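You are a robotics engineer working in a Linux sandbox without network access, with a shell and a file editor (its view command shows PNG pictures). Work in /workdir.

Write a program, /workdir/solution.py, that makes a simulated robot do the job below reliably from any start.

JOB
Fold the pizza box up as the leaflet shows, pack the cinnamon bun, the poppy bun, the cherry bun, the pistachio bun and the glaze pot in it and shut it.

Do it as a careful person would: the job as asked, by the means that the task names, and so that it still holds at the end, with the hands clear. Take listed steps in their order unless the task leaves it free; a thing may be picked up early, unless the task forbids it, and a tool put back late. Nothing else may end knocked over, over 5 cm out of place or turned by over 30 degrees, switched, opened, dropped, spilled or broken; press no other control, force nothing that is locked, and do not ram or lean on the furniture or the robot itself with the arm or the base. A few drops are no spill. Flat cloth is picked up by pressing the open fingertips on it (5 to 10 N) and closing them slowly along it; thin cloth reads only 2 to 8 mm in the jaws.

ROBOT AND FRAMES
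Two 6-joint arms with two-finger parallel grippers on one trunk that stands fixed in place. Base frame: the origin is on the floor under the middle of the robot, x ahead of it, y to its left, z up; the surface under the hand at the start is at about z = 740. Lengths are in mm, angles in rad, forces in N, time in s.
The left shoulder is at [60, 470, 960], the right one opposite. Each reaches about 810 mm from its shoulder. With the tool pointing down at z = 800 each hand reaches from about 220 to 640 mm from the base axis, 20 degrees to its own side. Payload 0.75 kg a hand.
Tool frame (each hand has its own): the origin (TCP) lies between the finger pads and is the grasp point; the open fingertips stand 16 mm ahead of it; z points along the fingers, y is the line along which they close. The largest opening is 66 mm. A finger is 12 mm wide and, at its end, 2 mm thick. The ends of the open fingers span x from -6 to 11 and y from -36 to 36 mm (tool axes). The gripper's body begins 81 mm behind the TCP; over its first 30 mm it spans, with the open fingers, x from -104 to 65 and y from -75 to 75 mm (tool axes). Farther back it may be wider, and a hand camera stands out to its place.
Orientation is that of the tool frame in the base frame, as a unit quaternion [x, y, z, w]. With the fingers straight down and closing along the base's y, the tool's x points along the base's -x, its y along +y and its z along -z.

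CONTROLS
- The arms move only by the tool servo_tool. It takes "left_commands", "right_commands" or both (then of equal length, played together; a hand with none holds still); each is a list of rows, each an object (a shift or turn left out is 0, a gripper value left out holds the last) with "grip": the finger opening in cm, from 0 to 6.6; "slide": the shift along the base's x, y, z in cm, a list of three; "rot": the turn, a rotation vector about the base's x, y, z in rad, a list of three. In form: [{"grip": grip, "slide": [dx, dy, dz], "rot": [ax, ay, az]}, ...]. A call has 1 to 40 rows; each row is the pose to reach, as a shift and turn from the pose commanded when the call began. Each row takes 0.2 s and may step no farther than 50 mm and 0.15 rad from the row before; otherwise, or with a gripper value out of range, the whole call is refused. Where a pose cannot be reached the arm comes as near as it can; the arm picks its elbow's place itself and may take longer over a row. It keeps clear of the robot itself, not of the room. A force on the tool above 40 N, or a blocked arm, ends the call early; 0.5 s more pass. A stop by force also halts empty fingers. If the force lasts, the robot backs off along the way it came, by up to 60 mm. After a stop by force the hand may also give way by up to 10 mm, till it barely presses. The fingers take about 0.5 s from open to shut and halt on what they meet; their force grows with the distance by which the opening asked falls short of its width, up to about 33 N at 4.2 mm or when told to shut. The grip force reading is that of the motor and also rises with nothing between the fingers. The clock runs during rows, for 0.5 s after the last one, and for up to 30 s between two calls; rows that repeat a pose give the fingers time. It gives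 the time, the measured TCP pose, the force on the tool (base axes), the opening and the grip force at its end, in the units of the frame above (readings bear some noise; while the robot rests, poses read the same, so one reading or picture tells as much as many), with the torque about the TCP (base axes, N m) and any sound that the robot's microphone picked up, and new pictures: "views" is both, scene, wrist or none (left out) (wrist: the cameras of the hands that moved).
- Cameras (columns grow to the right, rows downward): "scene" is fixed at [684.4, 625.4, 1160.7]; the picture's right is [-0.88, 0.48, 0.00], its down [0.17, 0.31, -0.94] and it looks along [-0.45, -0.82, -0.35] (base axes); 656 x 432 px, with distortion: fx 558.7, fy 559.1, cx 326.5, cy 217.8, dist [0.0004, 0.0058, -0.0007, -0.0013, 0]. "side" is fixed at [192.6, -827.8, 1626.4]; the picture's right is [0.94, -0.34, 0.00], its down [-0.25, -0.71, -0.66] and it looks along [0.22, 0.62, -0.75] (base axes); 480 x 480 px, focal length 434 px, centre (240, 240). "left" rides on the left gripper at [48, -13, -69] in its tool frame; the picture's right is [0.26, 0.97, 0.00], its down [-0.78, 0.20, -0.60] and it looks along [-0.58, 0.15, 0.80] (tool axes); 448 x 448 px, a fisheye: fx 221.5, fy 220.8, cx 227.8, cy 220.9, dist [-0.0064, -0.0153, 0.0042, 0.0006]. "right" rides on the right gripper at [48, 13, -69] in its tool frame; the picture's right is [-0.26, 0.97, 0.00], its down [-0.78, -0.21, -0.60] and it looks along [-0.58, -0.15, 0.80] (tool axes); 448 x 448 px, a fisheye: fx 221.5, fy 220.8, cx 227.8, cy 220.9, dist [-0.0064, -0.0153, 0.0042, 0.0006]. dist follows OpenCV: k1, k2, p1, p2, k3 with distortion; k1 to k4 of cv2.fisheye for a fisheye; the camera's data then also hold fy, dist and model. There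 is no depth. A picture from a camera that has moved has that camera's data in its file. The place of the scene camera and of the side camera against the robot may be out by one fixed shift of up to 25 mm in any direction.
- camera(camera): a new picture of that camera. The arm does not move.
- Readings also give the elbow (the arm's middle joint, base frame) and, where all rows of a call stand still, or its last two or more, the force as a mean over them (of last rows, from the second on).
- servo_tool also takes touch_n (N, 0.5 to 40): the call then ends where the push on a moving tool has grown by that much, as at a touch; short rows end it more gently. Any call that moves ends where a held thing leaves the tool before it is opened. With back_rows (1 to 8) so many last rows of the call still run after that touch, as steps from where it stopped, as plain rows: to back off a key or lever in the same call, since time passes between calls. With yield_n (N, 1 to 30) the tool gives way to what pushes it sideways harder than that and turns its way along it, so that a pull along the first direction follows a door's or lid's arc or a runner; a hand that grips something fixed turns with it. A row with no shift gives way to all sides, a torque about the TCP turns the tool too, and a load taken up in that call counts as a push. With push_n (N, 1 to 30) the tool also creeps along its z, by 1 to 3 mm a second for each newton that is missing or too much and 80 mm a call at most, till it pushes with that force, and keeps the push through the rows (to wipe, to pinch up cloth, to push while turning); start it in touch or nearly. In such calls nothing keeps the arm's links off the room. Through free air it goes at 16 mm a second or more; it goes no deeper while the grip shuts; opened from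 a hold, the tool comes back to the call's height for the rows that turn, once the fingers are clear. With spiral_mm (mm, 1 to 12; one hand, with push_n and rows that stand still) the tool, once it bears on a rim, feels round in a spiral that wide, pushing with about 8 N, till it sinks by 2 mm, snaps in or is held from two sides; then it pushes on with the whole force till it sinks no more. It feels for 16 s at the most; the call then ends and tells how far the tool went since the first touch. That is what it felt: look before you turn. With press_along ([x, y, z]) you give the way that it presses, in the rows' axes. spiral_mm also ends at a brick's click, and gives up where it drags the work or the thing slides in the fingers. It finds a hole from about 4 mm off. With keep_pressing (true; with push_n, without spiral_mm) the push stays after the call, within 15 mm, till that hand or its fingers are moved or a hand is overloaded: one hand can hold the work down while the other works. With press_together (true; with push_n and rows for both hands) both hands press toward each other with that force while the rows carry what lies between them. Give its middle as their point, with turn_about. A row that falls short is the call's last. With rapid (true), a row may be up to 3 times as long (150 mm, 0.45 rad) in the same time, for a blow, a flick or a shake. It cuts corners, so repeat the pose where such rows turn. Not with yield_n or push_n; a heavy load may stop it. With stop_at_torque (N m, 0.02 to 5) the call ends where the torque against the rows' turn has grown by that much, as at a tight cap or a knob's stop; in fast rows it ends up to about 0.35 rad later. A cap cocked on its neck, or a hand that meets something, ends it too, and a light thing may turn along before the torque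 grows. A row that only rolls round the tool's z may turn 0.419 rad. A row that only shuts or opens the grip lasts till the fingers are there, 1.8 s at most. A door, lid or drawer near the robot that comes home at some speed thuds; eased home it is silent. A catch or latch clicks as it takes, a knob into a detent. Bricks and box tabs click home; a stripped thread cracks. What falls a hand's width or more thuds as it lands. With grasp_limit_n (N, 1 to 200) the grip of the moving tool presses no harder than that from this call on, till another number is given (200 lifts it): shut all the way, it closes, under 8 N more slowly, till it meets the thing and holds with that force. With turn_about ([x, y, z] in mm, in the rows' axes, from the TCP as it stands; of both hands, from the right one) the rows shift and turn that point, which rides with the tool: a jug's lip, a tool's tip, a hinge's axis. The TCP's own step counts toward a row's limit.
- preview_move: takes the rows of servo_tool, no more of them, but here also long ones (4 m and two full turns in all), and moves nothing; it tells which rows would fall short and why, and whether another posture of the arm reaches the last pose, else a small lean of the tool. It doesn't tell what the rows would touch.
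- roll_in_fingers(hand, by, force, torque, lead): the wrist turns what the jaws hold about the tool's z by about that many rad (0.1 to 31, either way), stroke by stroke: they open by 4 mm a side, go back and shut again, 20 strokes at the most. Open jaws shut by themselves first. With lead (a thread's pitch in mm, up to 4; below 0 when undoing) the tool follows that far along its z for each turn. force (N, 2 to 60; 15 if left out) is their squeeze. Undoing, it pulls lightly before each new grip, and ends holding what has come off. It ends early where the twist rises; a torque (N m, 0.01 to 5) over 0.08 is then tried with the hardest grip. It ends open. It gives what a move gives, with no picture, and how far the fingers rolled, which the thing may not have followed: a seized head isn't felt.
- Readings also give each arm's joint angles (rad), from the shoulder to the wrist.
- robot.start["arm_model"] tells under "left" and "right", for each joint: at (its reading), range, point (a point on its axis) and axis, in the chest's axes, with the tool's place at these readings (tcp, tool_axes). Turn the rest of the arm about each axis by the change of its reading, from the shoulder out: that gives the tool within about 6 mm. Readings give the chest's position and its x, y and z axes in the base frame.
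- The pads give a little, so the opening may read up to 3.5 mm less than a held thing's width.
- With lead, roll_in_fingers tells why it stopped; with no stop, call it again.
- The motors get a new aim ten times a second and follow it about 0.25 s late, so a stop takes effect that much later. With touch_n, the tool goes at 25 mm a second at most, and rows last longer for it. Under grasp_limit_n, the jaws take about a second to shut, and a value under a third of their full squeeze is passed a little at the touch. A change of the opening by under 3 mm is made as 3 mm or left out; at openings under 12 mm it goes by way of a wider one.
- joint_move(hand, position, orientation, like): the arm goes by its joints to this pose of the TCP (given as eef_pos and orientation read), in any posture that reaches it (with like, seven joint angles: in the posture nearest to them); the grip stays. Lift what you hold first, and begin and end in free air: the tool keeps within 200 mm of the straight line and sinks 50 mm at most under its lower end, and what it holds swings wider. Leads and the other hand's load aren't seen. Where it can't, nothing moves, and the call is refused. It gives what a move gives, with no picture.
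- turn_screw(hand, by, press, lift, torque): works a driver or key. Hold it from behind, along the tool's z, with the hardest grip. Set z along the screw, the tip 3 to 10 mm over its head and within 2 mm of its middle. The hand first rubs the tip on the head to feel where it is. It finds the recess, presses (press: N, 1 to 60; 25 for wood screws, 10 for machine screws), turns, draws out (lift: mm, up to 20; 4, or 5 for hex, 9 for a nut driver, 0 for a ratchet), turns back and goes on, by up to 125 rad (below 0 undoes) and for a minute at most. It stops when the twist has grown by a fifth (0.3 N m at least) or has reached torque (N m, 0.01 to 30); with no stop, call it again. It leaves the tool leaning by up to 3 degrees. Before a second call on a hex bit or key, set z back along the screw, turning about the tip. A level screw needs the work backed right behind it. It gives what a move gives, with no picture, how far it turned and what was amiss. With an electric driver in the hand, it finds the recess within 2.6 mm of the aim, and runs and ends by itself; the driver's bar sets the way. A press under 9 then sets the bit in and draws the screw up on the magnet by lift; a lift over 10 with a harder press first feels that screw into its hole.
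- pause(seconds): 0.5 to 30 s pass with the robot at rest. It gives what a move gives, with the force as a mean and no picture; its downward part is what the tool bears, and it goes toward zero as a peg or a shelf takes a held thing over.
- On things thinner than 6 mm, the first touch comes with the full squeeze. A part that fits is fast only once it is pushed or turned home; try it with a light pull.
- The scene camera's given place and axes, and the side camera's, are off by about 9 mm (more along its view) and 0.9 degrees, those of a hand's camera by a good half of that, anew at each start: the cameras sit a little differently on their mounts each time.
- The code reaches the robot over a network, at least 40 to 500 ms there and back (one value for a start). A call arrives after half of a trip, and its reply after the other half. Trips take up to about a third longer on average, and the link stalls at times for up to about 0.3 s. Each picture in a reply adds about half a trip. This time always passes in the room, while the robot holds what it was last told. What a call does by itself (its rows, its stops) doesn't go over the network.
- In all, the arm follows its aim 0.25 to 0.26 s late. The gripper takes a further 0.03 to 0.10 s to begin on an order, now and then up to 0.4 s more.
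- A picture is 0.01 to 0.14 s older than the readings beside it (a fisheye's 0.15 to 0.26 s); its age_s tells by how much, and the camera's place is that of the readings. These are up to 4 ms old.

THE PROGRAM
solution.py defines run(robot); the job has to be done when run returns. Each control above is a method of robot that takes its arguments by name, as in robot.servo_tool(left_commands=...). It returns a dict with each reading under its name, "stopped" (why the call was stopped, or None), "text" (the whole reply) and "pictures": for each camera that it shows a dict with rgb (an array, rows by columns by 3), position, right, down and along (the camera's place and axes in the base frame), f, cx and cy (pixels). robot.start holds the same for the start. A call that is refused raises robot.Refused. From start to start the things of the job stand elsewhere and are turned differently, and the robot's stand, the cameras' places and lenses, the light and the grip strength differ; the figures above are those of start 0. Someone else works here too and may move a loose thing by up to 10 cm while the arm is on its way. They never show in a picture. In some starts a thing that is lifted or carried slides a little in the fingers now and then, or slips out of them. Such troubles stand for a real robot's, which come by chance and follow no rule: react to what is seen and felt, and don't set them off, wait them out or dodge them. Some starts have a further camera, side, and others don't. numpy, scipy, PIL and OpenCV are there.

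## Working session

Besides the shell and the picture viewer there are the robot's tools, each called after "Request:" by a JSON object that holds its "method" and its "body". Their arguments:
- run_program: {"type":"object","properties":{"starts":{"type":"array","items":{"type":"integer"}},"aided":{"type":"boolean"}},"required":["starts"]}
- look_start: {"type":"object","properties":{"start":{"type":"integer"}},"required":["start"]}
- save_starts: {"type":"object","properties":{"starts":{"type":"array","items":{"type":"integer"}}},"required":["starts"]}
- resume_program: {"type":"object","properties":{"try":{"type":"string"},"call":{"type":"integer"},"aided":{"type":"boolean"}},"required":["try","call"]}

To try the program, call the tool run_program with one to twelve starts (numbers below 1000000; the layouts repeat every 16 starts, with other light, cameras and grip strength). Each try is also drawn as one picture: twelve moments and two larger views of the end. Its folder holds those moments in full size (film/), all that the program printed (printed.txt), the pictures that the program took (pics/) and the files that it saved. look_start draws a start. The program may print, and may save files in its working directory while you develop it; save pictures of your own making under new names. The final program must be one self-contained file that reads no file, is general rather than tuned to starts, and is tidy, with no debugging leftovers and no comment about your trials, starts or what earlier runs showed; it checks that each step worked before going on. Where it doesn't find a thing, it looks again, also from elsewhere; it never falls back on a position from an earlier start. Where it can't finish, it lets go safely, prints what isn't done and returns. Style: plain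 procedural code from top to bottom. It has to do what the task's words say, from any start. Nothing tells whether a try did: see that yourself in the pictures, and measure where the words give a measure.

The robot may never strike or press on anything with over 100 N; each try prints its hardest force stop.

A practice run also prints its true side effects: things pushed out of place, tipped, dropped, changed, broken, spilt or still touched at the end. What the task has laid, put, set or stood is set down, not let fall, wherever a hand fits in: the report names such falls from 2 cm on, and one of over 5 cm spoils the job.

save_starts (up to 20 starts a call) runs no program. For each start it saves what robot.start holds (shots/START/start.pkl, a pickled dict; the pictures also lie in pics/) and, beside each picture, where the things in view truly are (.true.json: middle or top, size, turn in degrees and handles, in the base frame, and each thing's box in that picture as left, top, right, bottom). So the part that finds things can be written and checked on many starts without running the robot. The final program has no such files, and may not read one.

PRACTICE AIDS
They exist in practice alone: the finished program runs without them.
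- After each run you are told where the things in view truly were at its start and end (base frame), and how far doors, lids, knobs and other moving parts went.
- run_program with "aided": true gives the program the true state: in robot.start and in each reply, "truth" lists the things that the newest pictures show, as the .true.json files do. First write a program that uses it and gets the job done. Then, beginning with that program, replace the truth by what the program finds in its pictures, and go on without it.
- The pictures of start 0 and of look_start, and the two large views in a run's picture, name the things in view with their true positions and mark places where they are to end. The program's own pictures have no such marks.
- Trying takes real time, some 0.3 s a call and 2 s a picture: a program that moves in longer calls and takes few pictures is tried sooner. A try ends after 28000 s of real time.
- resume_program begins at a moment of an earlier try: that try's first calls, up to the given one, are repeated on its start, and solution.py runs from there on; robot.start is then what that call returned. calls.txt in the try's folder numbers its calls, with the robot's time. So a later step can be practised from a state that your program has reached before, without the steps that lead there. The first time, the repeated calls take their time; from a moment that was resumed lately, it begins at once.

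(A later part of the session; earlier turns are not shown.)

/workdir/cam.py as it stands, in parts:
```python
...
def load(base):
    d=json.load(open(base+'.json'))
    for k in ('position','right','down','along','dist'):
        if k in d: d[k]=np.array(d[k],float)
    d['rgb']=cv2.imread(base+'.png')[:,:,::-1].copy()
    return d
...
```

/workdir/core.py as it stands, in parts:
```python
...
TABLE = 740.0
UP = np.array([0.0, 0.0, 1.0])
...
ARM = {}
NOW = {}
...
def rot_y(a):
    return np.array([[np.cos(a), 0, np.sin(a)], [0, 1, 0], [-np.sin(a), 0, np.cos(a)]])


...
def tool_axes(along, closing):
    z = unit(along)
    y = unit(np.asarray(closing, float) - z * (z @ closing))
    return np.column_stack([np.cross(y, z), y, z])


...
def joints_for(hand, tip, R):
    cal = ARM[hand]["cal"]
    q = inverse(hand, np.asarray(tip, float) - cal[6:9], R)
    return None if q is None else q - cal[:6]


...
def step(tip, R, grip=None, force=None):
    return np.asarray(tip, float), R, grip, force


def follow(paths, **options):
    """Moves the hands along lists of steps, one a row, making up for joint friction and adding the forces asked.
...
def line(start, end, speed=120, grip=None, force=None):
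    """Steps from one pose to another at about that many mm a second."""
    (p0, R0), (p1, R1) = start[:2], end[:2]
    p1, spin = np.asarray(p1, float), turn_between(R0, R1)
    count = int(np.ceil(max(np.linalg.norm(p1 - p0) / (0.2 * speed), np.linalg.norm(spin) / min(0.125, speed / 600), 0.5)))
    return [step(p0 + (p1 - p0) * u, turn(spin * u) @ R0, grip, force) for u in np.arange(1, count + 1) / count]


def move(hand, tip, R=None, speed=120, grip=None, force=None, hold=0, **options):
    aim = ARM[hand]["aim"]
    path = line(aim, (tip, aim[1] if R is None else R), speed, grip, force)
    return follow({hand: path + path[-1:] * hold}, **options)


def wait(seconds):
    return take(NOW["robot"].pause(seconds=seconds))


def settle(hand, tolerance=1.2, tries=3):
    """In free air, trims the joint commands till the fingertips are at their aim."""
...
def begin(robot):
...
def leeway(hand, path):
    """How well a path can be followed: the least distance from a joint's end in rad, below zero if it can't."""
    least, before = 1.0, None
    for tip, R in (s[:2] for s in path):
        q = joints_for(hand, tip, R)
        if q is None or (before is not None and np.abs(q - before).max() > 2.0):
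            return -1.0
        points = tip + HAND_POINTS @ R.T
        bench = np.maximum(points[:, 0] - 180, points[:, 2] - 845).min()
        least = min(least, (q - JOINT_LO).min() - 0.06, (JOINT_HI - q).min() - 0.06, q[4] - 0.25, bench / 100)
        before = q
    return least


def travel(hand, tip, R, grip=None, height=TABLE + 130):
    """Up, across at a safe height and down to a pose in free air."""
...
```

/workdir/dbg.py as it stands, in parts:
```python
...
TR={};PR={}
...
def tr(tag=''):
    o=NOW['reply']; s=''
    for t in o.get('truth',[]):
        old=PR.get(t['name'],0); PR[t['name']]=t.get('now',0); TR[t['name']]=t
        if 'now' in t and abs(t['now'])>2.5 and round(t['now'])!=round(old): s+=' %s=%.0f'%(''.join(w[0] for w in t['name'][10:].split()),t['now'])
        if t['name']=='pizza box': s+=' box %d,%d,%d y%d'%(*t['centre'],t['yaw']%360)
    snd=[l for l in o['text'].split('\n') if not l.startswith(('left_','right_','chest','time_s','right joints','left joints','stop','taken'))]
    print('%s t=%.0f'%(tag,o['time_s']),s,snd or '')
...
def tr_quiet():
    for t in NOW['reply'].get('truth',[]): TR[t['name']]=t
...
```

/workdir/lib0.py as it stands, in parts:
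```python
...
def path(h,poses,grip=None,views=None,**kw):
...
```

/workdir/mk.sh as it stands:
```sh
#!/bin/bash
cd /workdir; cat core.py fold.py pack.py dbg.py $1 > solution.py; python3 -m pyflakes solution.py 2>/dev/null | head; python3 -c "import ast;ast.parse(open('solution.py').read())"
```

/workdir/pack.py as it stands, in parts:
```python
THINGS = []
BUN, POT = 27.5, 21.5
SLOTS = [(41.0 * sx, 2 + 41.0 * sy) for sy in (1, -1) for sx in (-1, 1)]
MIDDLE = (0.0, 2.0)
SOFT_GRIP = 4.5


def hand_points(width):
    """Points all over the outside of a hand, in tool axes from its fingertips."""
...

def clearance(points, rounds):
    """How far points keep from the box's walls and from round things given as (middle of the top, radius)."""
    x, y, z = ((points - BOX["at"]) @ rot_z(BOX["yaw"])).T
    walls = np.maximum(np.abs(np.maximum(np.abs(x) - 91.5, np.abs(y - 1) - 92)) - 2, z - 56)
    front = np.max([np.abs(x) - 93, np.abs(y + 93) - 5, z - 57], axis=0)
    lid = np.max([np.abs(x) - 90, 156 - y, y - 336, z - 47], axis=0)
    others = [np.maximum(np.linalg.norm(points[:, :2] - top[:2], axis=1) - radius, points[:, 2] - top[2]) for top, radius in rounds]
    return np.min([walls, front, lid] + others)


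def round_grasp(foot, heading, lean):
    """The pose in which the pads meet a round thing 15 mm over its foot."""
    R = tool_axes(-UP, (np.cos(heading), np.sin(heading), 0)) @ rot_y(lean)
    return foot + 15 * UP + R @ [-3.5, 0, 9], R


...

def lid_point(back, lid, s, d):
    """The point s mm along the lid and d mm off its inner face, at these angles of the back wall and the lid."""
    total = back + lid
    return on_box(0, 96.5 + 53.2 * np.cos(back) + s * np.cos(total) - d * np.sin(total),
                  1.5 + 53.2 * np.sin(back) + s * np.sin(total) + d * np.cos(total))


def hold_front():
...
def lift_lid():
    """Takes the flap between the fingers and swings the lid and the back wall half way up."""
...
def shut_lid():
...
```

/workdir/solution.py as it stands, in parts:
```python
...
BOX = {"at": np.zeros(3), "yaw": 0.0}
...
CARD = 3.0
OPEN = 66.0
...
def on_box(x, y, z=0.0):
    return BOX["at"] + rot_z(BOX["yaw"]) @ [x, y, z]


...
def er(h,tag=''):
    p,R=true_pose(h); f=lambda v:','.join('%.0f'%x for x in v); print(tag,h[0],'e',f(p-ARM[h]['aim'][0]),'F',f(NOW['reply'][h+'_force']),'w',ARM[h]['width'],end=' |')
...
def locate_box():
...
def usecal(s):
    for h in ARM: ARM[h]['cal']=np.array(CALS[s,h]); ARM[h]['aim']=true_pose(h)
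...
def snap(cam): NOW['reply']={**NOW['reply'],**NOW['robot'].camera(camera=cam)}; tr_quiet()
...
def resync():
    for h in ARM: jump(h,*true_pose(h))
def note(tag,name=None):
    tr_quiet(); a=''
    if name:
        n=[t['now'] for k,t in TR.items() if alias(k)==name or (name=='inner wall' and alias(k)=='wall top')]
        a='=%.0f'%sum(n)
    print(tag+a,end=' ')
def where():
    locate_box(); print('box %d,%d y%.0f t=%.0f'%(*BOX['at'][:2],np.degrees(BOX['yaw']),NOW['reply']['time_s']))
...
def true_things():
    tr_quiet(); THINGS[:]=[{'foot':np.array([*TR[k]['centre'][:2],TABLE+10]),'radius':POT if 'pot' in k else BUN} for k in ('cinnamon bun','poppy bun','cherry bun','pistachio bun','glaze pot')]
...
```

```bash
cd /workdir && python3 - <<'E'
s=open('pack.py').read()
s=s.replace("SLOTS = [(41.0 * sx, 2 + 41.0 * sy) for sy in (1, -1) for sx in (-1, 1)]\nMIDDLE = (0.0, 2.0)","SLOTS = [(39.0 * sx, 1 + 39.0 * sy) for sy in (1, -1) for sx in (-1, 1)] + [(0.0, 1.0)]")
a=s.index("def round_grasp"); b=s.index("def lid_point")
s=s[:a]+'''def round_grasp(foot, radius, heading, lean):
    """The pose in which the pads meet a round thing a little over its middle."""
    R = tool_axes(-UP, (np.cos(heading), np.sin(heading), 0)) @ rot_y(lean)
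    return foot + (16 if radius == BUN else 20) * UP + R @ [-3.5, 0, 8], R


def rate_grasps(thing, foot, width):
    """For each hand and lean, how well the best heading suits a thing that stands there, and that heading."""
    body, rated = hand_points(width), {}
    others = [other for other in THINGS if other is not thing]
    for lean in (0.0, -0.15, 0.15, -0.3, 0.3, -0.42, 0.42):
        headings = BOX["yaw"] + np.radians(np.arange(0, 360, 15))
        poses = [round_grasp(foot, thing["radius"], heading, lean) for heading in headings]
        room = [min(clearance(tip + body @ R.T, others) + 2, 8) / 80 for tip, R in poses]
        for hand in ARM:
            rates = [min(free, leeway(hand, [(tip, R), (tip + 75 * UP, R)])) for free, (tip, R) in zip(room, poses)]
            rates = [rate - 0.003 * abs(joints_for(hand, *pose)[5]) if rate > -1 else rate for rate, pose in zip(rates, poses)]
            rated[hand, lean] = max(zip(rates, headings))
    return rated


def best_carry(pick, place):
    """The rating, hand, lean and two headings of the best way from one rated place to another."""
    return max((min(pick[key][0], place[key][0]) - 0.02 * abs(key[1]),) + key + (pick[key][1], place[key][1]) for key in pick)


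def next_carry(thing, goal, spots):
    """Where to set a thing down next and how: at its goal, or else at a spot from which the other hand can take it there."""
    pick, place = rate_grasps(thing, thing["foot"], OPEN), rate_grasps(thing, goal, 2 * thing["radius"] + 5)
    ways = [(best_carry(pick, place)[0] + 0.02, tuple(goal), best_carry(pick, place))]
    for spot in spots if ways[0][0] < 0.04 else []:
        if all(other is thing or np.linalg.norm(other["foot"][:2] - spot[:2]) > other["radius"] + thing["radius"] + 12 for other in THINGS):
            there = rate_grasps(thing, spot, OPEN)
            ways.append((min(best_carry(pick, there)[0], best_carry(there, place)[0]), tuple(spot), best_carry(pick, there)))
    return max(ways)


def carry(thing, foot, hand, lean, pick_heading, place_heading):
    arm, radius = ARM[hand], thing["radius"]
    tip, R = round_grasp(thing["foot"], radius, pick_heading, lean)
    travel(hand, tip + 50 * UP, R, OPEN, TABLE + 90)
    settle(hand)
    move(hand, tip, speed=60)
    follow({hand: [step(tip, R, 0)] * 12}, grasp_limit_n=SOFT_GRIP)
    note("w%.1f g%.1f" % (arm["width"], NOW["reply"][hand + "_gripper_force"]))
    lifted = tip + (TABLE + 66 - thing["foot"][2]) * UP
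    goal, R_goal = round_grasp(foot, radius, place_heading, lean)
    over = np.r_[goal[:2], lifted[2]]
    ok = follow({hand: line((tip, R), (lifted, R), 70) + line((lifted, R), (over, R_goal), 110)}, carrying=True)
    settle(hand)
    note("w%.1f" % arm["width"])
    move(hand, goal + 8 * UP, speed=60)
    move(hand, goal - 0.5 * UP, speed=20, hold=1); er(hand)
    follow({hand: [step(*arm["aim"], min(2 * radius + 6, OPEN))] * 4})
    move(hand, over, speed=90)


'''+s[b:]
s=s.replace('''def clearance(points, rounds):
    """How far points keep from the box's walls and from round things given as (middle of the top, radius)."""''','''def clearance(points, things):
    """How far points keep from the box's walls, its lid's flaps and round things."""''')
s=s.replace('''    others = [np.maximum(np.linalg.norm(points[:, :2] - top[:2], axis=1) - radius, points[:, 2] - top[2]) for top, radius in rounds]
''','''    others = []
    for thing in things:
        aside, up = np.linalg.norm(points[:, :2] - thing["foot"][:2], axis=1) - thing["radius"], points[:, 2] - thing["foot"][2] - 29
        others.append(np.max([aside, up, 0.7 * (aside + up + 7 * (thing["radius"] == BUN))], axis=0))
''')
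open('pack.py','w').write(s)
s=open('core.py').read()
s=s.replace("q[4] - 0.25, bench / 100)","q[4] - 0.25, (q[2] - 0.35) / 2, bench / 100)")
open('core.py','w').write(s)
E
cat > tmp/r.py <<'E'
def park(h): travel(h,np.array([330,330 if h=='left' else -330,TABLE+200]),tool_axes(-UP,(0,1,0)))
def run(robot):
    begin(robot); usecal(3); resync(); snap('left'); snap('scene'); snap('right'); locate_box(); where(); true_things()
    park('right'); last='left'
    spots=[t['foot'] for t in THINGS]+[on_box(*s,CARD) for s in SLOTS[2:]]+[on_box(0,-39,CARD)]
    for t,s in zip(THINGS,SLOTS):
        goal=on_box(*s,CARD)
        while np.linalg.norm(t['foot']-goal)>1:
            rate,foot,b=next_carry(t,goal,spots); print(np.array(foot),'%.3f %s %.2f %.1f %.1f'%b,end=' ')
            if b[1]!=last: park(last)
            last=b[1]
            carry(t,np.array(foot),*b[1:]); t['foot']=np.array(foot); print()
    park(last)
    snap('scene')
E
./mk.sh tmp/r.py
cat > tmp/t2.py <<'E'
import sys,time,pickle; sys.path.insert(0,'.')
from solution import *
HALF=[(0,-206),(86,-206),(132.5,-152.5),(142.5,-133),(144.5,-93),(144.5,93),(142.5,133),(132.5,152.5),(131.5,206.5),(131.5,309.5),(70,377.7)]
ALL=pickle.load(open('tmp/truth16.pkl','rb'))
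LAY=[(431,-176,185),(346,-193,179),(433,-201,170),(392,-210,193),(489,-118,185),(448,-108,194),(490,-259,156),(422,-260,183),(349,-216,149),(433,-163,167),(478,-324,144),(360,-155,193),(432,-182,182),(379,-114,146),(329,-258,183),(439,-218,167)]
for h in ('left','right'): ARM[h]={'cal':np.zeros(15)}
for s in range(16):
    T=ALL[s]; THINGS[:]=[{'foot':np.array([*T[k]['centre'][:2],TABLE+10]),'radius':POT if 'pot' in k else BUN} for k in ('cinnamon bun','poppy bun','cherry bun','pistachio bun','glaze pot')]
    BOX['at']=np.array([*LAY[s][:2],TABLE]); BOX['yaw']=np.radians(LAY[s][2])
    edge=min(min(on_box(sx*x,y)[0] for x,y in HALF for sx in (1,-1)),min(t['foot'][0] for t in THINGS)-50)
    a,b=THINGS[0]['foot'],THINGS[4]['foot']; x=max(edge+95,330); y=np.interp(x+90*np.sign(a[1]-b[1]),(a[0],b[0]),(a[1],b[1]))-45-98-22
    BOX['at']=np.array([x,y,TABLE]); BOX['yaw']=np.pi; t0=time.time()
    spots=[t['foot'] for t in THINGS]+[on_box(*s,CARD) for s in SLOTS[2:]]+[on_box(0,-39,CARD)]
    print(s,'e%d %d,%d'%(edge,x,y),end=' ')
    for t,sl in zip(THINGS,SLOTS):
        goal=on_box(*sl,CARD)
        for _ in range(3):
            if np.linalg.norm(t['foot']-goal)<1: break
            rate,foot,b=next_carry(t,goal,spots); print('%.0f%s%.0f'%(b[0]*1000,b[1][0],abs(b[2])*57),end=' '); t['foot']=np.array(foot)
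        print('|',end=' ')
    print('%.1fs'%(time.time()-t0))
E
python3 tmp/t2.py
```

```text
0 e244 339,-93 90r9 | 45r24 | 47l24 | 74l0 | 62l17 | 0.5s
1 e199 330,-60 88l24 | 81l24 | 71l0 | 96l9 | 64l9 | 0.5s
2 e249 344,-2 93l17 | 92l9 | 93l9 | 96l9 | 63l9 | 0.5s
3 e223 330,-59 88r17 | 81l24 | 71l0 | 96l9 | 64l9 | 0.5s
4 e333 428,-12 44l24 | 65l24 | 60l24 | 75l0 | 61l17 | 0.4s
5 e277 372,11 93l17 | 92l9 | 93l9 | 96l9 | 63l9 | 0.5s
6 e243 338,-130 88r17 | 93l17 95r9 | 47l24 | 46l9 | 91l24 60r17 | 1.0s
7 e272 367,-88 88r17 | 96l9 95r9 | 47l24 | 47l9 | 45l24 | 0.8s
8 e76 330,-69 88r17 | 67l24 | 60l24 | 74l0 | 64l9 | 0.5s
9 e235 330,-40 91l17 | 88l17 | 93l9 | 96l9 | 61l17 | 0.4s
10 e189 330,-134 92r9 | 41r24 | 86r17 | 46l24 | 91l24 63r9 | 0.7s
11 e191 330,-41 89l17 | 88l17 | 93l9 | 96l9 | 64l9 | 0.5s
12 e284 379,-54 22l24 | 65l24 | 54l24 | 74l0 | 61l17 | 0.4s
13 e96 330,27 91l17 | 92l9 | 93l9 | 96l9 | 63l9 | 0.5s
14 e179 330,-151 93r9 | 86r17 | 86r17 | 46l24 | 27r24 | 0.4s
15 e241 336,-67 86r17 | 65l24 | 60l24 | 74l0 | 64l9 | 0.4s
```

Request:
{"method": "resume_program", "body": {"try": "052_start3", "call": 525, "aided": true}}

```text
start 3: the program ran to its end; ended at 1377 s after 99 calls; force stops 0; side effects: none; picture: runs/053_start3/film.png
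truly, at the start (base frame, mm): pizza box middle [392.0, -210.0, 741.0], turned -167.0 degrees; cinnamon bun middle [327.0, 106.0, 762.0]; pizza box inside top [392.0, -212.0, 743.0], turned -167.0 degrees; poppy bun middle [328.0, 196.0, 762.0]; cherry bun middle [418.0, 105.0, 762.0]; pistachio bun middle [418.0, 195.0, 762.0]; glaze pot middle [507.0, 105.0, 764.0], turned -90.0 degrees; dark serving board middle [418.0, 150.0, 745.0], turned -90.0 degrees; pizza box right side middle [277.0, -237.0, 741.0], turned to 0.0 degrees (shut 90.0, open 0.0); pizza box right front ear middle [249.0, -118.0, 741.0], turned to -0.0 degrees (shut 90.0, open 0.0); pizza box inner wall middle [350.0, -33.0, 741.0], turned to 0.0 degrees (shut 90.0, open 0.0); pizza box front wall middle [364.0, -90.0, 741.0], turned to -0.0 degrees (shut 90.0, open 0.0); pizza box wall top middle [357.0, -61.0, 741.0], turned to -0.0 degrees (shut 90.0, open 0.0); pizza box right back ear middle [305.0, -357.0, 741.0], turned to 0.0 degrees (shut 90.0, open 0.0); pizza box left front ear middle [479.0, -64.0, 741.0], turned to -0.0 degrees (shut 90.0, open 0.0); pizza box left side middle [507.0, -183.0, 741.0], turned to 0.0 degrees (shut 90.0, open 0.0)
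truly, at the end (base frame, mm): pizza box middle [404.0, -64.0, 741.0], turned 178.0 degrees; cinnamon bun middle [444.0, -110.0, 756.0]; pizza box inside top [403.0, -66.0, 743.0], turned 178.0 degrees; poppy bun middle [357.0, -106.0, 755.0]; cherry bun middle [442.0, -29.0, 755.0]; pistachio bun middle [357.0, -30.0, 755.0]; glaze pot middle [400.0, -72.0, 757.0], turned -136.0 degrees; pizza box right lid wing middle [310.0, -306.0, 762.0], turned to 95.4 degrees (shut 90.0, open 0.0); pizza box lid flap middle [392.0, -394.0, 763.0], turned to 96.7 degrees (shut 90.0, open 0.0); pizza box lid middle [395.0, -305.0, 741.0], turned to -0.0 degrees (shut 90.0, open 0.0); pizza box left lid wing middle [479.0, -312.0, 762.0], turned to 97.5 degrees (shut 90.0, open 0.0); pizza box right back ear middle [337.0, -159.0, 769.0], turned to 82.5 degrees (shut 90.0, open 0.0); pizza box back wall middle [399.0, -187.0, 741.0], turned to 0.0 degrees (shut 90.0, open 0.0); pizza box left back ear middle [463.0, -163.0, 769.0], turned to 83.2 degrees (shut 90.0, open 0.0); dark serving board middle [418.0, 150.0, 745.0], turned -90.0 degrees; pizza box right side middle [312.0, -61.0, 768.0], turned to 88.8 degrees (shut 90.0, open 0.0)
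truly, parts that move: pizza box right side turns from 90 (shut) to 0 (open) degrees: 0 at the start, 0 to 88.8 on the way, 88.8 at the end; pizza box right front ear turns from 90 (shut) to 0 (open) degrees: -0 at the start, -0 to 89.6 on the way, 89.6 at the end; pizza box inner wall turns from 90 (shut) to 0 (open) degrees: 0 at the start, 0 to 97.5 on the way, 96.7 at the end; pizza box front wall turns from 90 (shut) to 0 (open) degrees: -0 at the start, -0 to 89.5 on the way, 89.5 at the end; pizza box wall top turns from 90 (shut) to 0 (open) degrees: -0 at the start, -0 to 82.5 on the way, 82.5 at the end; pizza box right back ear turns from 90 (shut) to 0 (open) degrees: 0 at the start, 0 to 82.8 on the way, 82.5 at the end; pizza box left front ear turns from 90 (shut) to 0 (open) degrees: -0 at the start, -0 to -0 on the way, -0 at the end; pizza box left side turns from 90 (shut) to 0 (open) degrees: 0 at the start, 0 to 88.8 on the way, 88.8 at the end
box 400,-68 y179 t=1182
[ 438.1 -108.9  743. ] 0.088 right -0.30 8.9 7.0 w14.8 g3.7 w11.5  r e -0,-1,-2 F -2,-1,3 w 11.5 |
[400.9 -29.  743. ] 0.096 left -0.15 7.0 6.5 w12.6 g2.8 w7.0  l e -4,0,-3 F -10,15,6 w 7.3 |
[ 360.1 -107.1  743. ] 0.091 right 0.15 6.8 8.6 w12.9 g3.2 w10.4  r e -2,-0,-2 F 2,1,4 w 10.4 |
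[439.9 -30.9 743. ] 0.047 left -0.42 7.0 6.5 w11.5 g4.4 w11.2  l e -2,1,-3 F -9,11,7 w 11.2 |
[361.9 -29.1 743. ] 0.067 left 0.00 7.3 7.0 w12.9 g3.4 w10.4  l e -1,1,-2 F 2,-4,4 w 10.4 |
[400. -69. 743.] 0.044 left -0.42 7.0 6.3 w40.6 g4.9 w40.6  l e 0,3,-4 F 0,-1,5 w 40.6 |
```

View /workdir/runs/053_start3/film.png

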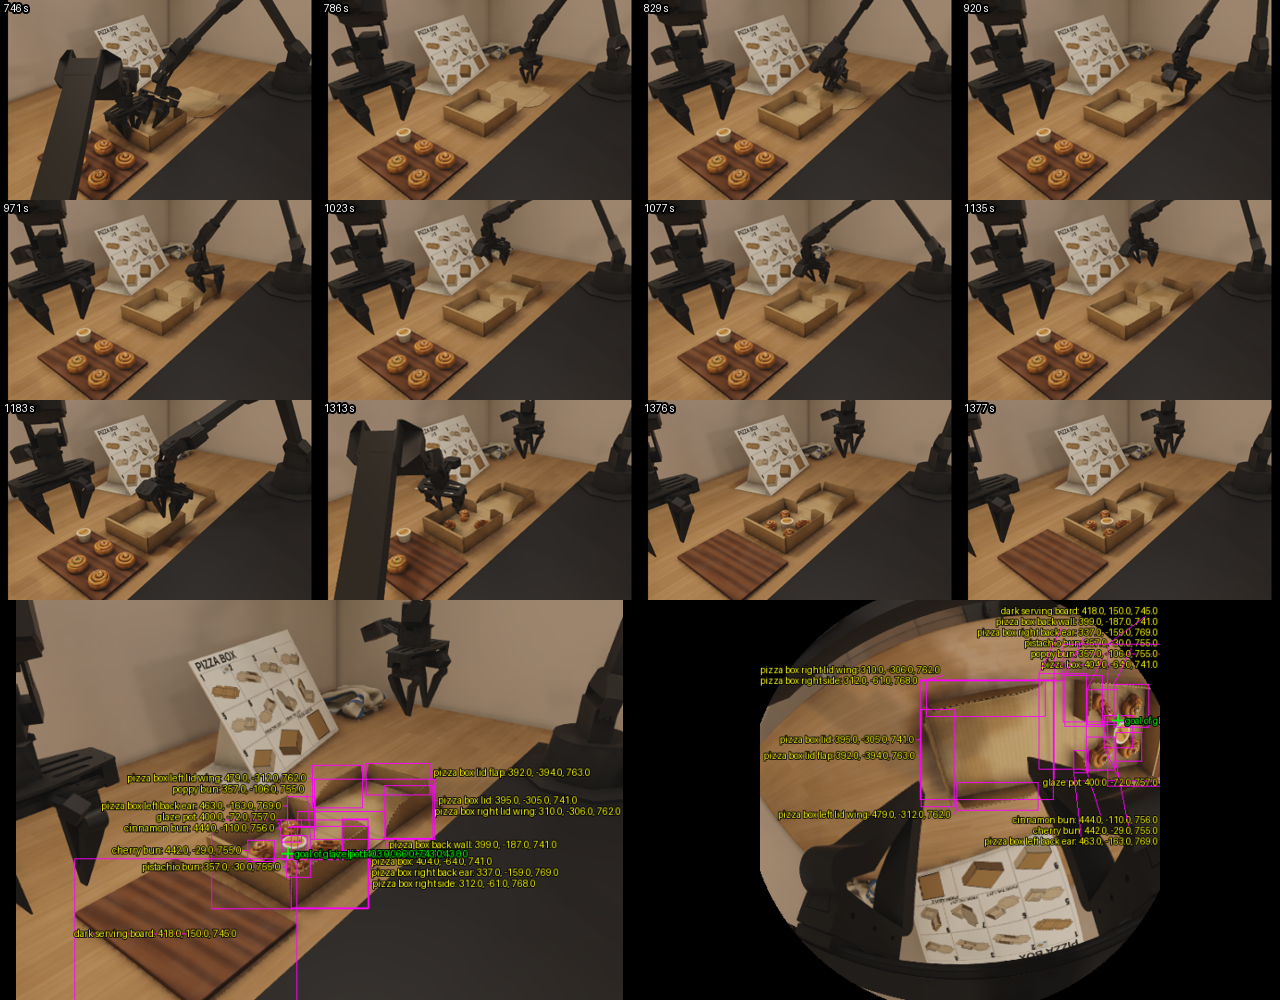

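```bash
cd /workdir && ls runs/053_start3/film runs/053_start3/pics | head -30; python3 - <<'E'
from PIL import Image
import glob
f=sorted(glob.glob('runs/053_start3/film/*.png'))
a=Image.open(f[-1]); b=Image.open(f[6]); c=Image.open(f[9]); print(a.size)
M=Image.new('RGB',(1500,500))
w,h=a.size
for i,im in enumerate((b,c,a)): M.paste(im.crop((int(w*.08),int(h*.4),int(w*.68),int(h*1.0))).resize((500,330),Image.LANCZOS) if i<2 else im.crop((int(w*.3),int(h*.42),int(w*.62),int(h*.8))).resize((500,390),Image.LANCZOS),(i*500,0))
M.save('tmp/a.png')
E
```

```text
runs/053_start3/film:
00_746s.png
01_786s.png
02_829s.png
03_920s.png
04_971s.png
05_1023s.png
06_1077s.png
07_1135s.png
08_1183s.png
09_1313s.png
10_1376s.png
11_1377s.png

runs/053_start3/pics:
596_left.json
596_left.png
597_scene.json
597_scene.png
598_right.json
598_right.png
694_scene.json
694_scene.png
(640, 400)
```

View /workdir/tmp/a.png

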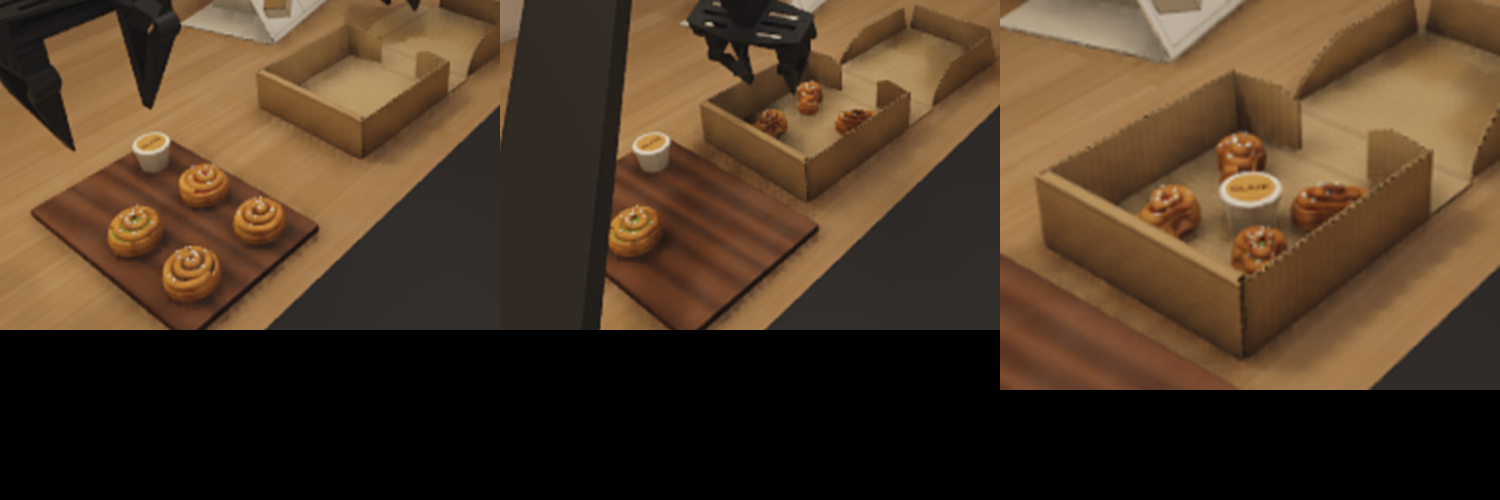

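```bash
cd /workdir
cat > tmp/r.py <<'E'
def park(h): travel(h,np.array([330,330 if h=='left' else -330,TABLE+200]),tool_axes(-UP,(0,1,0)))
def shape(k):
    tr_quiet(); t=TR[k]; c=np.array(t['corners']); print('[z%.0f top%.0f d%.0f,%.0f]'%(t['centre'][2],t['top_z'],np.linalg.norm(c[0]-c[2]),np.linalg.norm(c[1]-c[3])),{a:b for a,b in t.items() if a not in('name','centre','corners','top_z','box')} or '',end=' ')
def run(robot):
    begin(robot); usecal(3); resync(); snap('left'); snap('scene'); snap('right'); locate_box(); where(); true_things()
    park('right'); h='left'; arm=ARM[h]
    for i,k,ws,lim in ((0,'cinnamon bun',(57,53,50),200),(1,'poppy bun',(57,53,50,47),200),(2,'cherry bun',(57,53,50,47,44,41),200),(3,'pistachio bun',(0,),2)):
        tip,R=round_grasp(THINGS[i]['foot'],BUN,0.8,0)
        travel(h,tip+50*UP,R,OPEN,TABLE+90); settle(h); snap('left'); shape(k); move(h,tip,speed=60)
        for w in ws:
            follow({h:[step(tip,R,w)]*5},grasp_limit_n=lim); print('%.1f/%.1f'%(arm['width'],NOW['reply']['left_gripper_force']),end=' ')
        move(h,tip+15*UP,speed=70); shape(k); wait(6); print('%.1f/%.1f'%(arm['width'],NOW['reply']['left_gripper_force']),end=' '); shape(k)
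        move(h,tip,speed=30); follow({h:[step(tip,R,OPEN)]*4}); move(h,tip+60*UP); wait(3); shape(k); snap('left'); print()
    park(h); snap('scene')
E
./mk.sh tmp/r.py
```

```text
(no output)
```

Request:
{"method": "resume_program", "body": {"try": "052_start3", "call": 525, "aided": true}}

```text
start 3: the program ran to its end; ended at 1325 s after 78 calls; force stops 0; side effects: none; picture: runs/054_start3/film.png
truly, at the start (base frame, mm): pizza box middle [392.0, -210.0, 741.0], turned -167.0 degrees; cinnamon bun middle [327.0, 106.0, 762.0]; pizza box inside top [392.0, -212.0, 743.0], turned -167.0 degrees; poppy bun middle [328.0, 196.0, 762.0]; cherry bun middle [418.0, 105.0, 762.0]; pistachio bun middle [418.0, 195.0, 762.0]; glaze pot middle [507.0, 105.0, 764.0], turned -90.0 degrees; dark serving board middle [418.0, 150.0, 745.0], turned -90.0 degrees; pizza box right side middle [277.0, -237.0, 741.0], turned to 0.0 degrees (shut 90.0, open 0.0); pizza box right front ear middle [249.0, -118.0, 741.0], turned to -0.0 degrees (shut 90.0, open 0.0); pizza box inner wall middle [350.0, -33.0, 741.0], turned to 0.0 degrees (shut 90.0, open 0.0); pizza box front wall middle [364.0, -90.0, 741.0], turned to -0.0 degrees (shut 90.0, open 0.0); pizza box wall top middle [357.0, -61.0, 741.0], turned to -0.0 degrees (shut 90.0, open 0.0); pizza box right back ear middle [305.0, -357.0, 741.0], turned to 0.0 degrees (shut 90.0, open 0.0); pizza box left front ear middle [479.0, -64.0, 741.0], turned to -0.0 degrees (shut 90.0, open 0.0); pizza box left side middle [507.0, -183.0, 741.0], turned to 0.0 degrees (shut 90.0, open 0.0)
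truly, at the end (base frame, mm): pizza box middle [400.0, -68.0, 742.0], turned 179.0 degrees; cinnamon bun middle [329.0, 106.0, 762.0]; pizza box inside top [400.0, -70.0, 743.0], turned 179.0 degrees; poppy bun middle [330.0, 197.0, 762.0]; cherry bun middle [417.0, 104.0, 762.0]; pistachio bun middle [420.0, 191.0, 762.0]; glaze pot middle [507.0, 105.0, 764.0], turned -90.0 degrees; pizza box right lid wing middle [309.0, -310.0, 762.0], turned to 95.4 degrees (shut 90.0, open 0.0); pizza box lid flap middle [392.0, -398.0, 763.0], turned to 96.7 degrees (shut 90.0, open 0.0); pizza box lid middle [394.0, -309.0, 741.0], turned to 0.0 degrees (shut 90.0, open 0.0); pizza box left lid wing middle [478.0, -315.0, 762.0], turned to 97.5 degrees (shut 90.0, open 0.0); pizza box right back ear middle [335.0, -163.0, 769.0], turned to 82.5 degrees (shut 90.0, open 0.0); pizza box back wall middle [397.0, -191.0, 742.0], turned to -0.0 degrees (shut 90.0, open 0.0); pizza box left back ear middle [461.0, -166.0, 769.0], turned to 83.3 degrees (shut 90.0, open 0.0); dark serving board middle [418.0, 150.0, 745.0], turned -90.0 degrees; pizza box right side middle [308.0, -65.0, 768.0], turned to 88.8 degrees (shut 90.0, open 0.0)
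truly, parts that move: pizza box right side turns from 90 (shut) to 0 (open) degrees: 0 at the start, 0 to 88.8 on the way, 88.8 at the end; pizza box right front ear turns from 90 (shut) to 0 (open) degrees: -0 at the start, -0 to 89.6 on the way, 89.6 at the end; pizza box inner wall turns from 90 (shut) to 0 (open) degrees: 0 at the start, 0 to 96.9 on the way, 96.9 at the end; pizza box front wall turns from 90 (shut) to 0 (open) degrees: -0 at the start, -0 to 89.5 on the way, 89.5 at the end; pizza box wall top turns from 90 (shut) to 0 (open) degrees: -0 at the start, -0 to 82.3 on the way, 82.3 at the end; pizza box right back ear turns from 90 (shut) to 0 (open) degrees: 0 at the start, 0 to 82.5 on the way, 82.5 at the end; pizza box left front ear turns from 90 (shut) to 0 (open) degrees: -0 at the start, -0 to -0 on the way, -0 at the end; pizza box left side turns from 90 (shut) to 0 (open) degrees: 0 at the start, 0 to 88.8 on the way, 88.8 at the end
box 400,-68 y179 t=1182
[z762 top778 d54,54]  57.1/0.2 52.9/0.4 51.2/0.1 [z779 top795 d54,54]  48.2/0.8 [z781 top797 d54,53]  [z762 top778 d54,54]  
[z762 top778 d54,54]  57.1/0.1 52.9/0.6 48.2/0.0 45.4/0.6 [z778 top795 d54,54]  45.4/0.4 [z779 top796 d54,53]  [z762 top779 d54,54]  
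[z762 top778 d54,54]  57.1/0.1 52.9/0.0 48.2/0.6 46.8/0.5 42.3/0.8 39.8/0.8 [z780 top797 d54,53]  39.5/0.7 [z782 top799 d54,53]  [z762 top778 d54,54]  
[z762 top778 d54,54]  32.5/1.0 [z778 top795 d55,53]  21.8/1.6 [z780 top797 d56,53]  [z762 top778 d52,55]
```

```bash
cd /workdir && ls runs/054_start3/pics | grep png; python3 - <<'E'
from PIL import Image
import glob
f=sorted(glob.glob('runs/054_start3/pics/*left.png'))[1:]
M=Image.new('RGB',(1600,1000))
for i,p in enumerate(f): M.paste(Image.open(p).crop((124,104,324,304)).resize((400,400),Image.LANCZOS),(i//2*400,i%2*400))
a=Image.open(sorted(glob.glob('runs/054_start3/pics/*scene.png'))[-1]); M.paste(a.crop((40,250,340,430)).resize((333,200)),(0,800))
M.save('tmp/a.png')
E
```

```text
597_left.png
598_scene.png
599_right.png
607_left.png
618_left.png
622_left.png
635_left.png
641_left.png
655_left.png
661_left.png
671_left.png
674_scene.png
```

View /workdir/tmp/a.png

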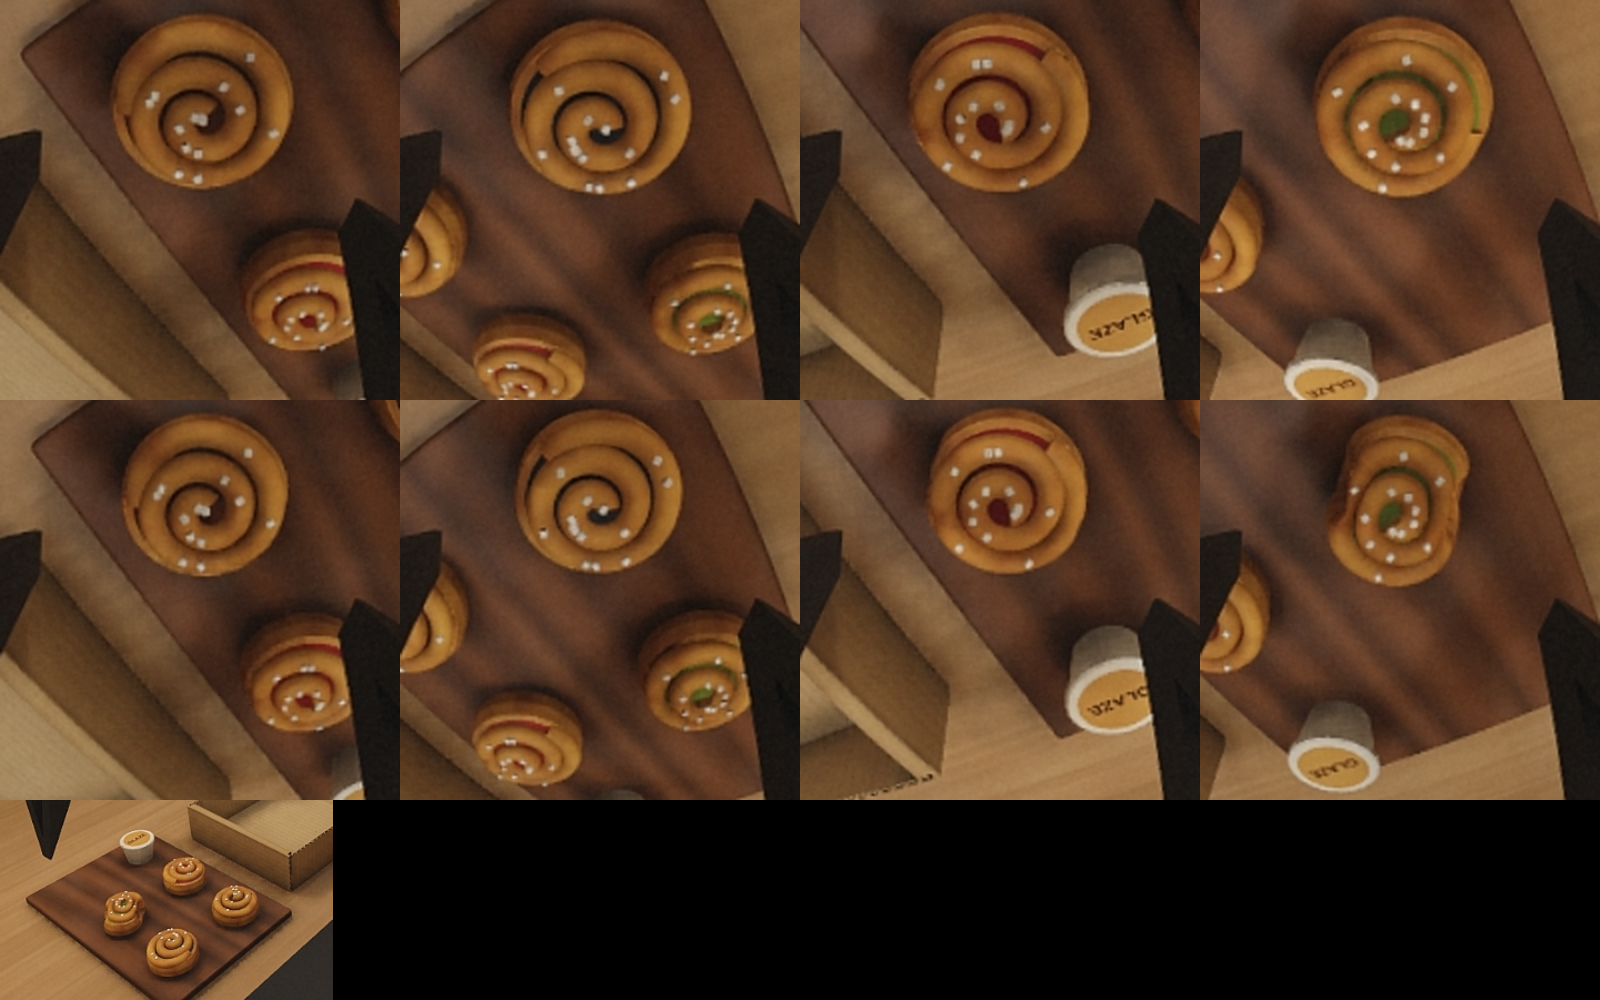

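```bash
cd /workdir
python3 - <<'E'
s=open('pack.py').read()
s=s.replace("follow({hand: [step(tip, R, 0)] * 12}, grasp_limit_n=SOFT_GRIP)","follow({hand: [step(tip, R, 46 if radius == BUN else 0)] * 9}, grasp_limit_n=200 if radius == BUN else 8)").replace("SOFT_GRIP = 4.5\n","")
open('pack.py','w').write(s)
E
cat > tmp/r.py <<'E'
def run(robot):
    begin(robot); usecal(3); resync(); snap('left'); snap('scene'); snap('right'); locate_box(); where()
    hold_front(); lift_lid(); snap('scene'); snap('right'); locate_box(); shut_lid(); snap('scene'); tr()
E
./mk.sh tmp/r.py; tail -2 runs/053_start3/calls.txt
```

```text
623 1376.0 s servo_tool
624 1376.3 s camera
```

Request:
{"method": "resume_program", "body": {"try": "053_start3", "call": 623, "aided": true}}

```text
start 3: the program ran to its end; ended at 1454 s after 38 calls; force stops 0; side effects: bun box lid is still touched; picture: runs/055_start3/film.png
truly, at the start (base frame, mm): pizza box middle [392.0, -210.0, 741.0], turned -167.0 degrees; cinnamon bun middle [327.0, 106.0, 762.0]; pizza box inside top [392.0, -212.0, 743.0], turned -167.0 degrees; poppy bun middle [328.0, 196.0, 762.0]; cherry bun middle [418.0, 105.0, 762.0]; pistachio bun middle [418.0, 195.0, 762.0]; glaze pot middle [507.0, 105.0, 764.0], turned -90.0 degrees; dark serving board middle [418.0, 150.0, 745.0], turned -90.0 degrees; pizza box right side middle [277.0, -237.0, 741.0], turned to 0.0 degrees (shut 90.0, open 0.0); pizza box right front ear middle [249.0, -118.0, 741.0], turned to -0.0 degrees (shut 90.0, open 0.0); pizza box inner wall middle [350.0, -33.0, 741.0], turned to 0.0 degrees (shut 90.0, open 0.0); pizza box front wall middle [364.0, -90.0, 741.0], turned to -0.0 degrees (shut 90.0, open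 0.0); pizza box wall top middle [357.0, -61.0, 741.0], turned to -0.0 degrees (shut 90.0, open 0.0); pizza box right back ear middle [305.0, -357.0, 741.0], turned to 0.0 degrees (shut 90.0, open 0.0); pizza box left front ear middle [479.0, -64.0, 741.0], turned to -0.0 degrees (shut 90.0, open 0.0); pizza box left side middle [507.0, -183.0, 741.0], turned to 0.0 degrees (shut 90.0, open 0.0)
truly, at the end (base frame, mm): pizza box middle [415.0, -26.0, 742.0], turned -180.0 degrees; cinnamon bun middle [457.0, -70.0, 755.0]; pizza box inside top [415.0, -28.0, 743.0], turned -180.0 degrees; poppy bun middle [369.0, -68.0, 755.0]; cherry bun middle [452.0, 17.0, 755.0]; pistachio bun middle [366.0, 13.0, 755.0]; glaze pot middle [411.0, -28.0, 757.0], turned -134.0 degrees; pizza box lid flap middle [414.0, 24.0, 894.0], turned to 90.5 degrees (shut 90.0, open 0.0); pizza box wall top middle [414.0, 67.0, 794.0], turned to 95.0 degrees (shut 90.0, open 0.0); pizza box lid middle [415.0, -60.0, 853.0], turned to 58.4 degrees (shut 90.0, open 0.0); pizza box front wall middle [414.0, 71.0, 768.0], turned to 89.5 degrees (shut 90.0, open 0.0); dark serving board middle [420.0, 162.0, 745.0], turned -90.0 degrees; pizza box inner wall middle [414.0, 63.0, 768.0], turned to 84.2 degrees (shut 90.0, open 0.0); pizza box right lid wing middle [330.0, -45.0, 839.0], turned to 95.3 degrees (shut 90.0, open 0.0); pizza box left lid wing middle [499.0, -44.0, 839.0], turned to 97.3 degrees (shut 90.0, open 0.0); pizza box right side middle [323.0, -27.0, 768.0], turned to 89.7 degrees (shut 90.0, open 0.0)
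truly, parts that move: pizza box right side turns from 90 (shut) to 0 (open) degrees: 0 at the start, 0 to 89.7 on the way, 89.7 at the end; pizza box right front ear turns from 90 (shut) to 0 (open) degrees: -0 at the start, -0 to 89.7 on the way, 89.6 at the end; pizza box inner wall turns from 90 (shut) to 0 (open) degrees: 0 at the start, 0 to 97.7 on the way, 84.2 at the end; pizza box front wall turns from 90 (shut) to 0 (open) degrees: -0 at the start, -0 to 89.8 on the way, 89.5 at the end; pizza box wall top turns from 90 (shut) to 0 (open) degrees: -0 at the start, -0 to 95 on the way, 95 at the end; pizza box right back ear turns from 90 (shut) to 0 (open) degrees: 0 at the start, 0 to 82.5 on the way, 82.5 at the end; pizza box left front ear turns from 90 (shut) to 0 (open) degrees: -0 at the start, -0 to -0 on the way, -0 at the end; pizza box left side turns from 90 (shut) to 0 (open) degrees: 0 at the start, 0 to 88.9 on the way, 88.9 at the end
box 404,-64 y178 t=1378
lift t=1402  box 404,-63,743 y178 wt=83 lf=86 iw=97 fw=90 rfe=90 l=15 rlw=95 llw=97 
let go t=1412  box 404,-63,741 y178 rs=89 ls=89 lf=90 
under t=1420  box 404,-63,741 y178 wt=84 
110 t=1426  box 404,-63,741 y178 l=19 
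 r e -3,-2,-1 F -9,-9,-2 w 0.0 |120 t=1432  box 407,-38,741 y180 l=21 iw=95 
 r e -1,-1,0 F -10,-10,-1 w 0.0 |130 t=1434  box 407,-38,741 y180 l=32 
 r e -1,-2,-0 F -10,-11,2 w 0.0 |140 t=1435  box 407,-38,741 y180 l=43 
 r e -1,-1,0 F -10,-11,0 w 0.0 |150 t=1437  box 407,-38,741 y180 l=54 
 r e -0,-1,-1 F -10,-13,1 w 0.0 |160 t=1438  box 407,-38,741 y180 l=66 
 r e 2,-1,5 F -12,-17,7 w 0.0 |170 t=1440  box 409,-35,741 y180 l=75 
 r e 8,4,32 F -14,-23,26 w 0.0 |180 t=1442  box 415,-27,741 y180 lf=91 wt=90 iw=89 fw=89 
 r e 8,4,32 F -10,-16,32 w 0.0 |press t=1443  box 415,-27,741 y180 wt=92 iw=87 
off t=1453  box 415,-26,742 y180 lf=90 wt=95 l=58 fw=90 iw=84 
 t=1453  box 415,-26,742 y180
```

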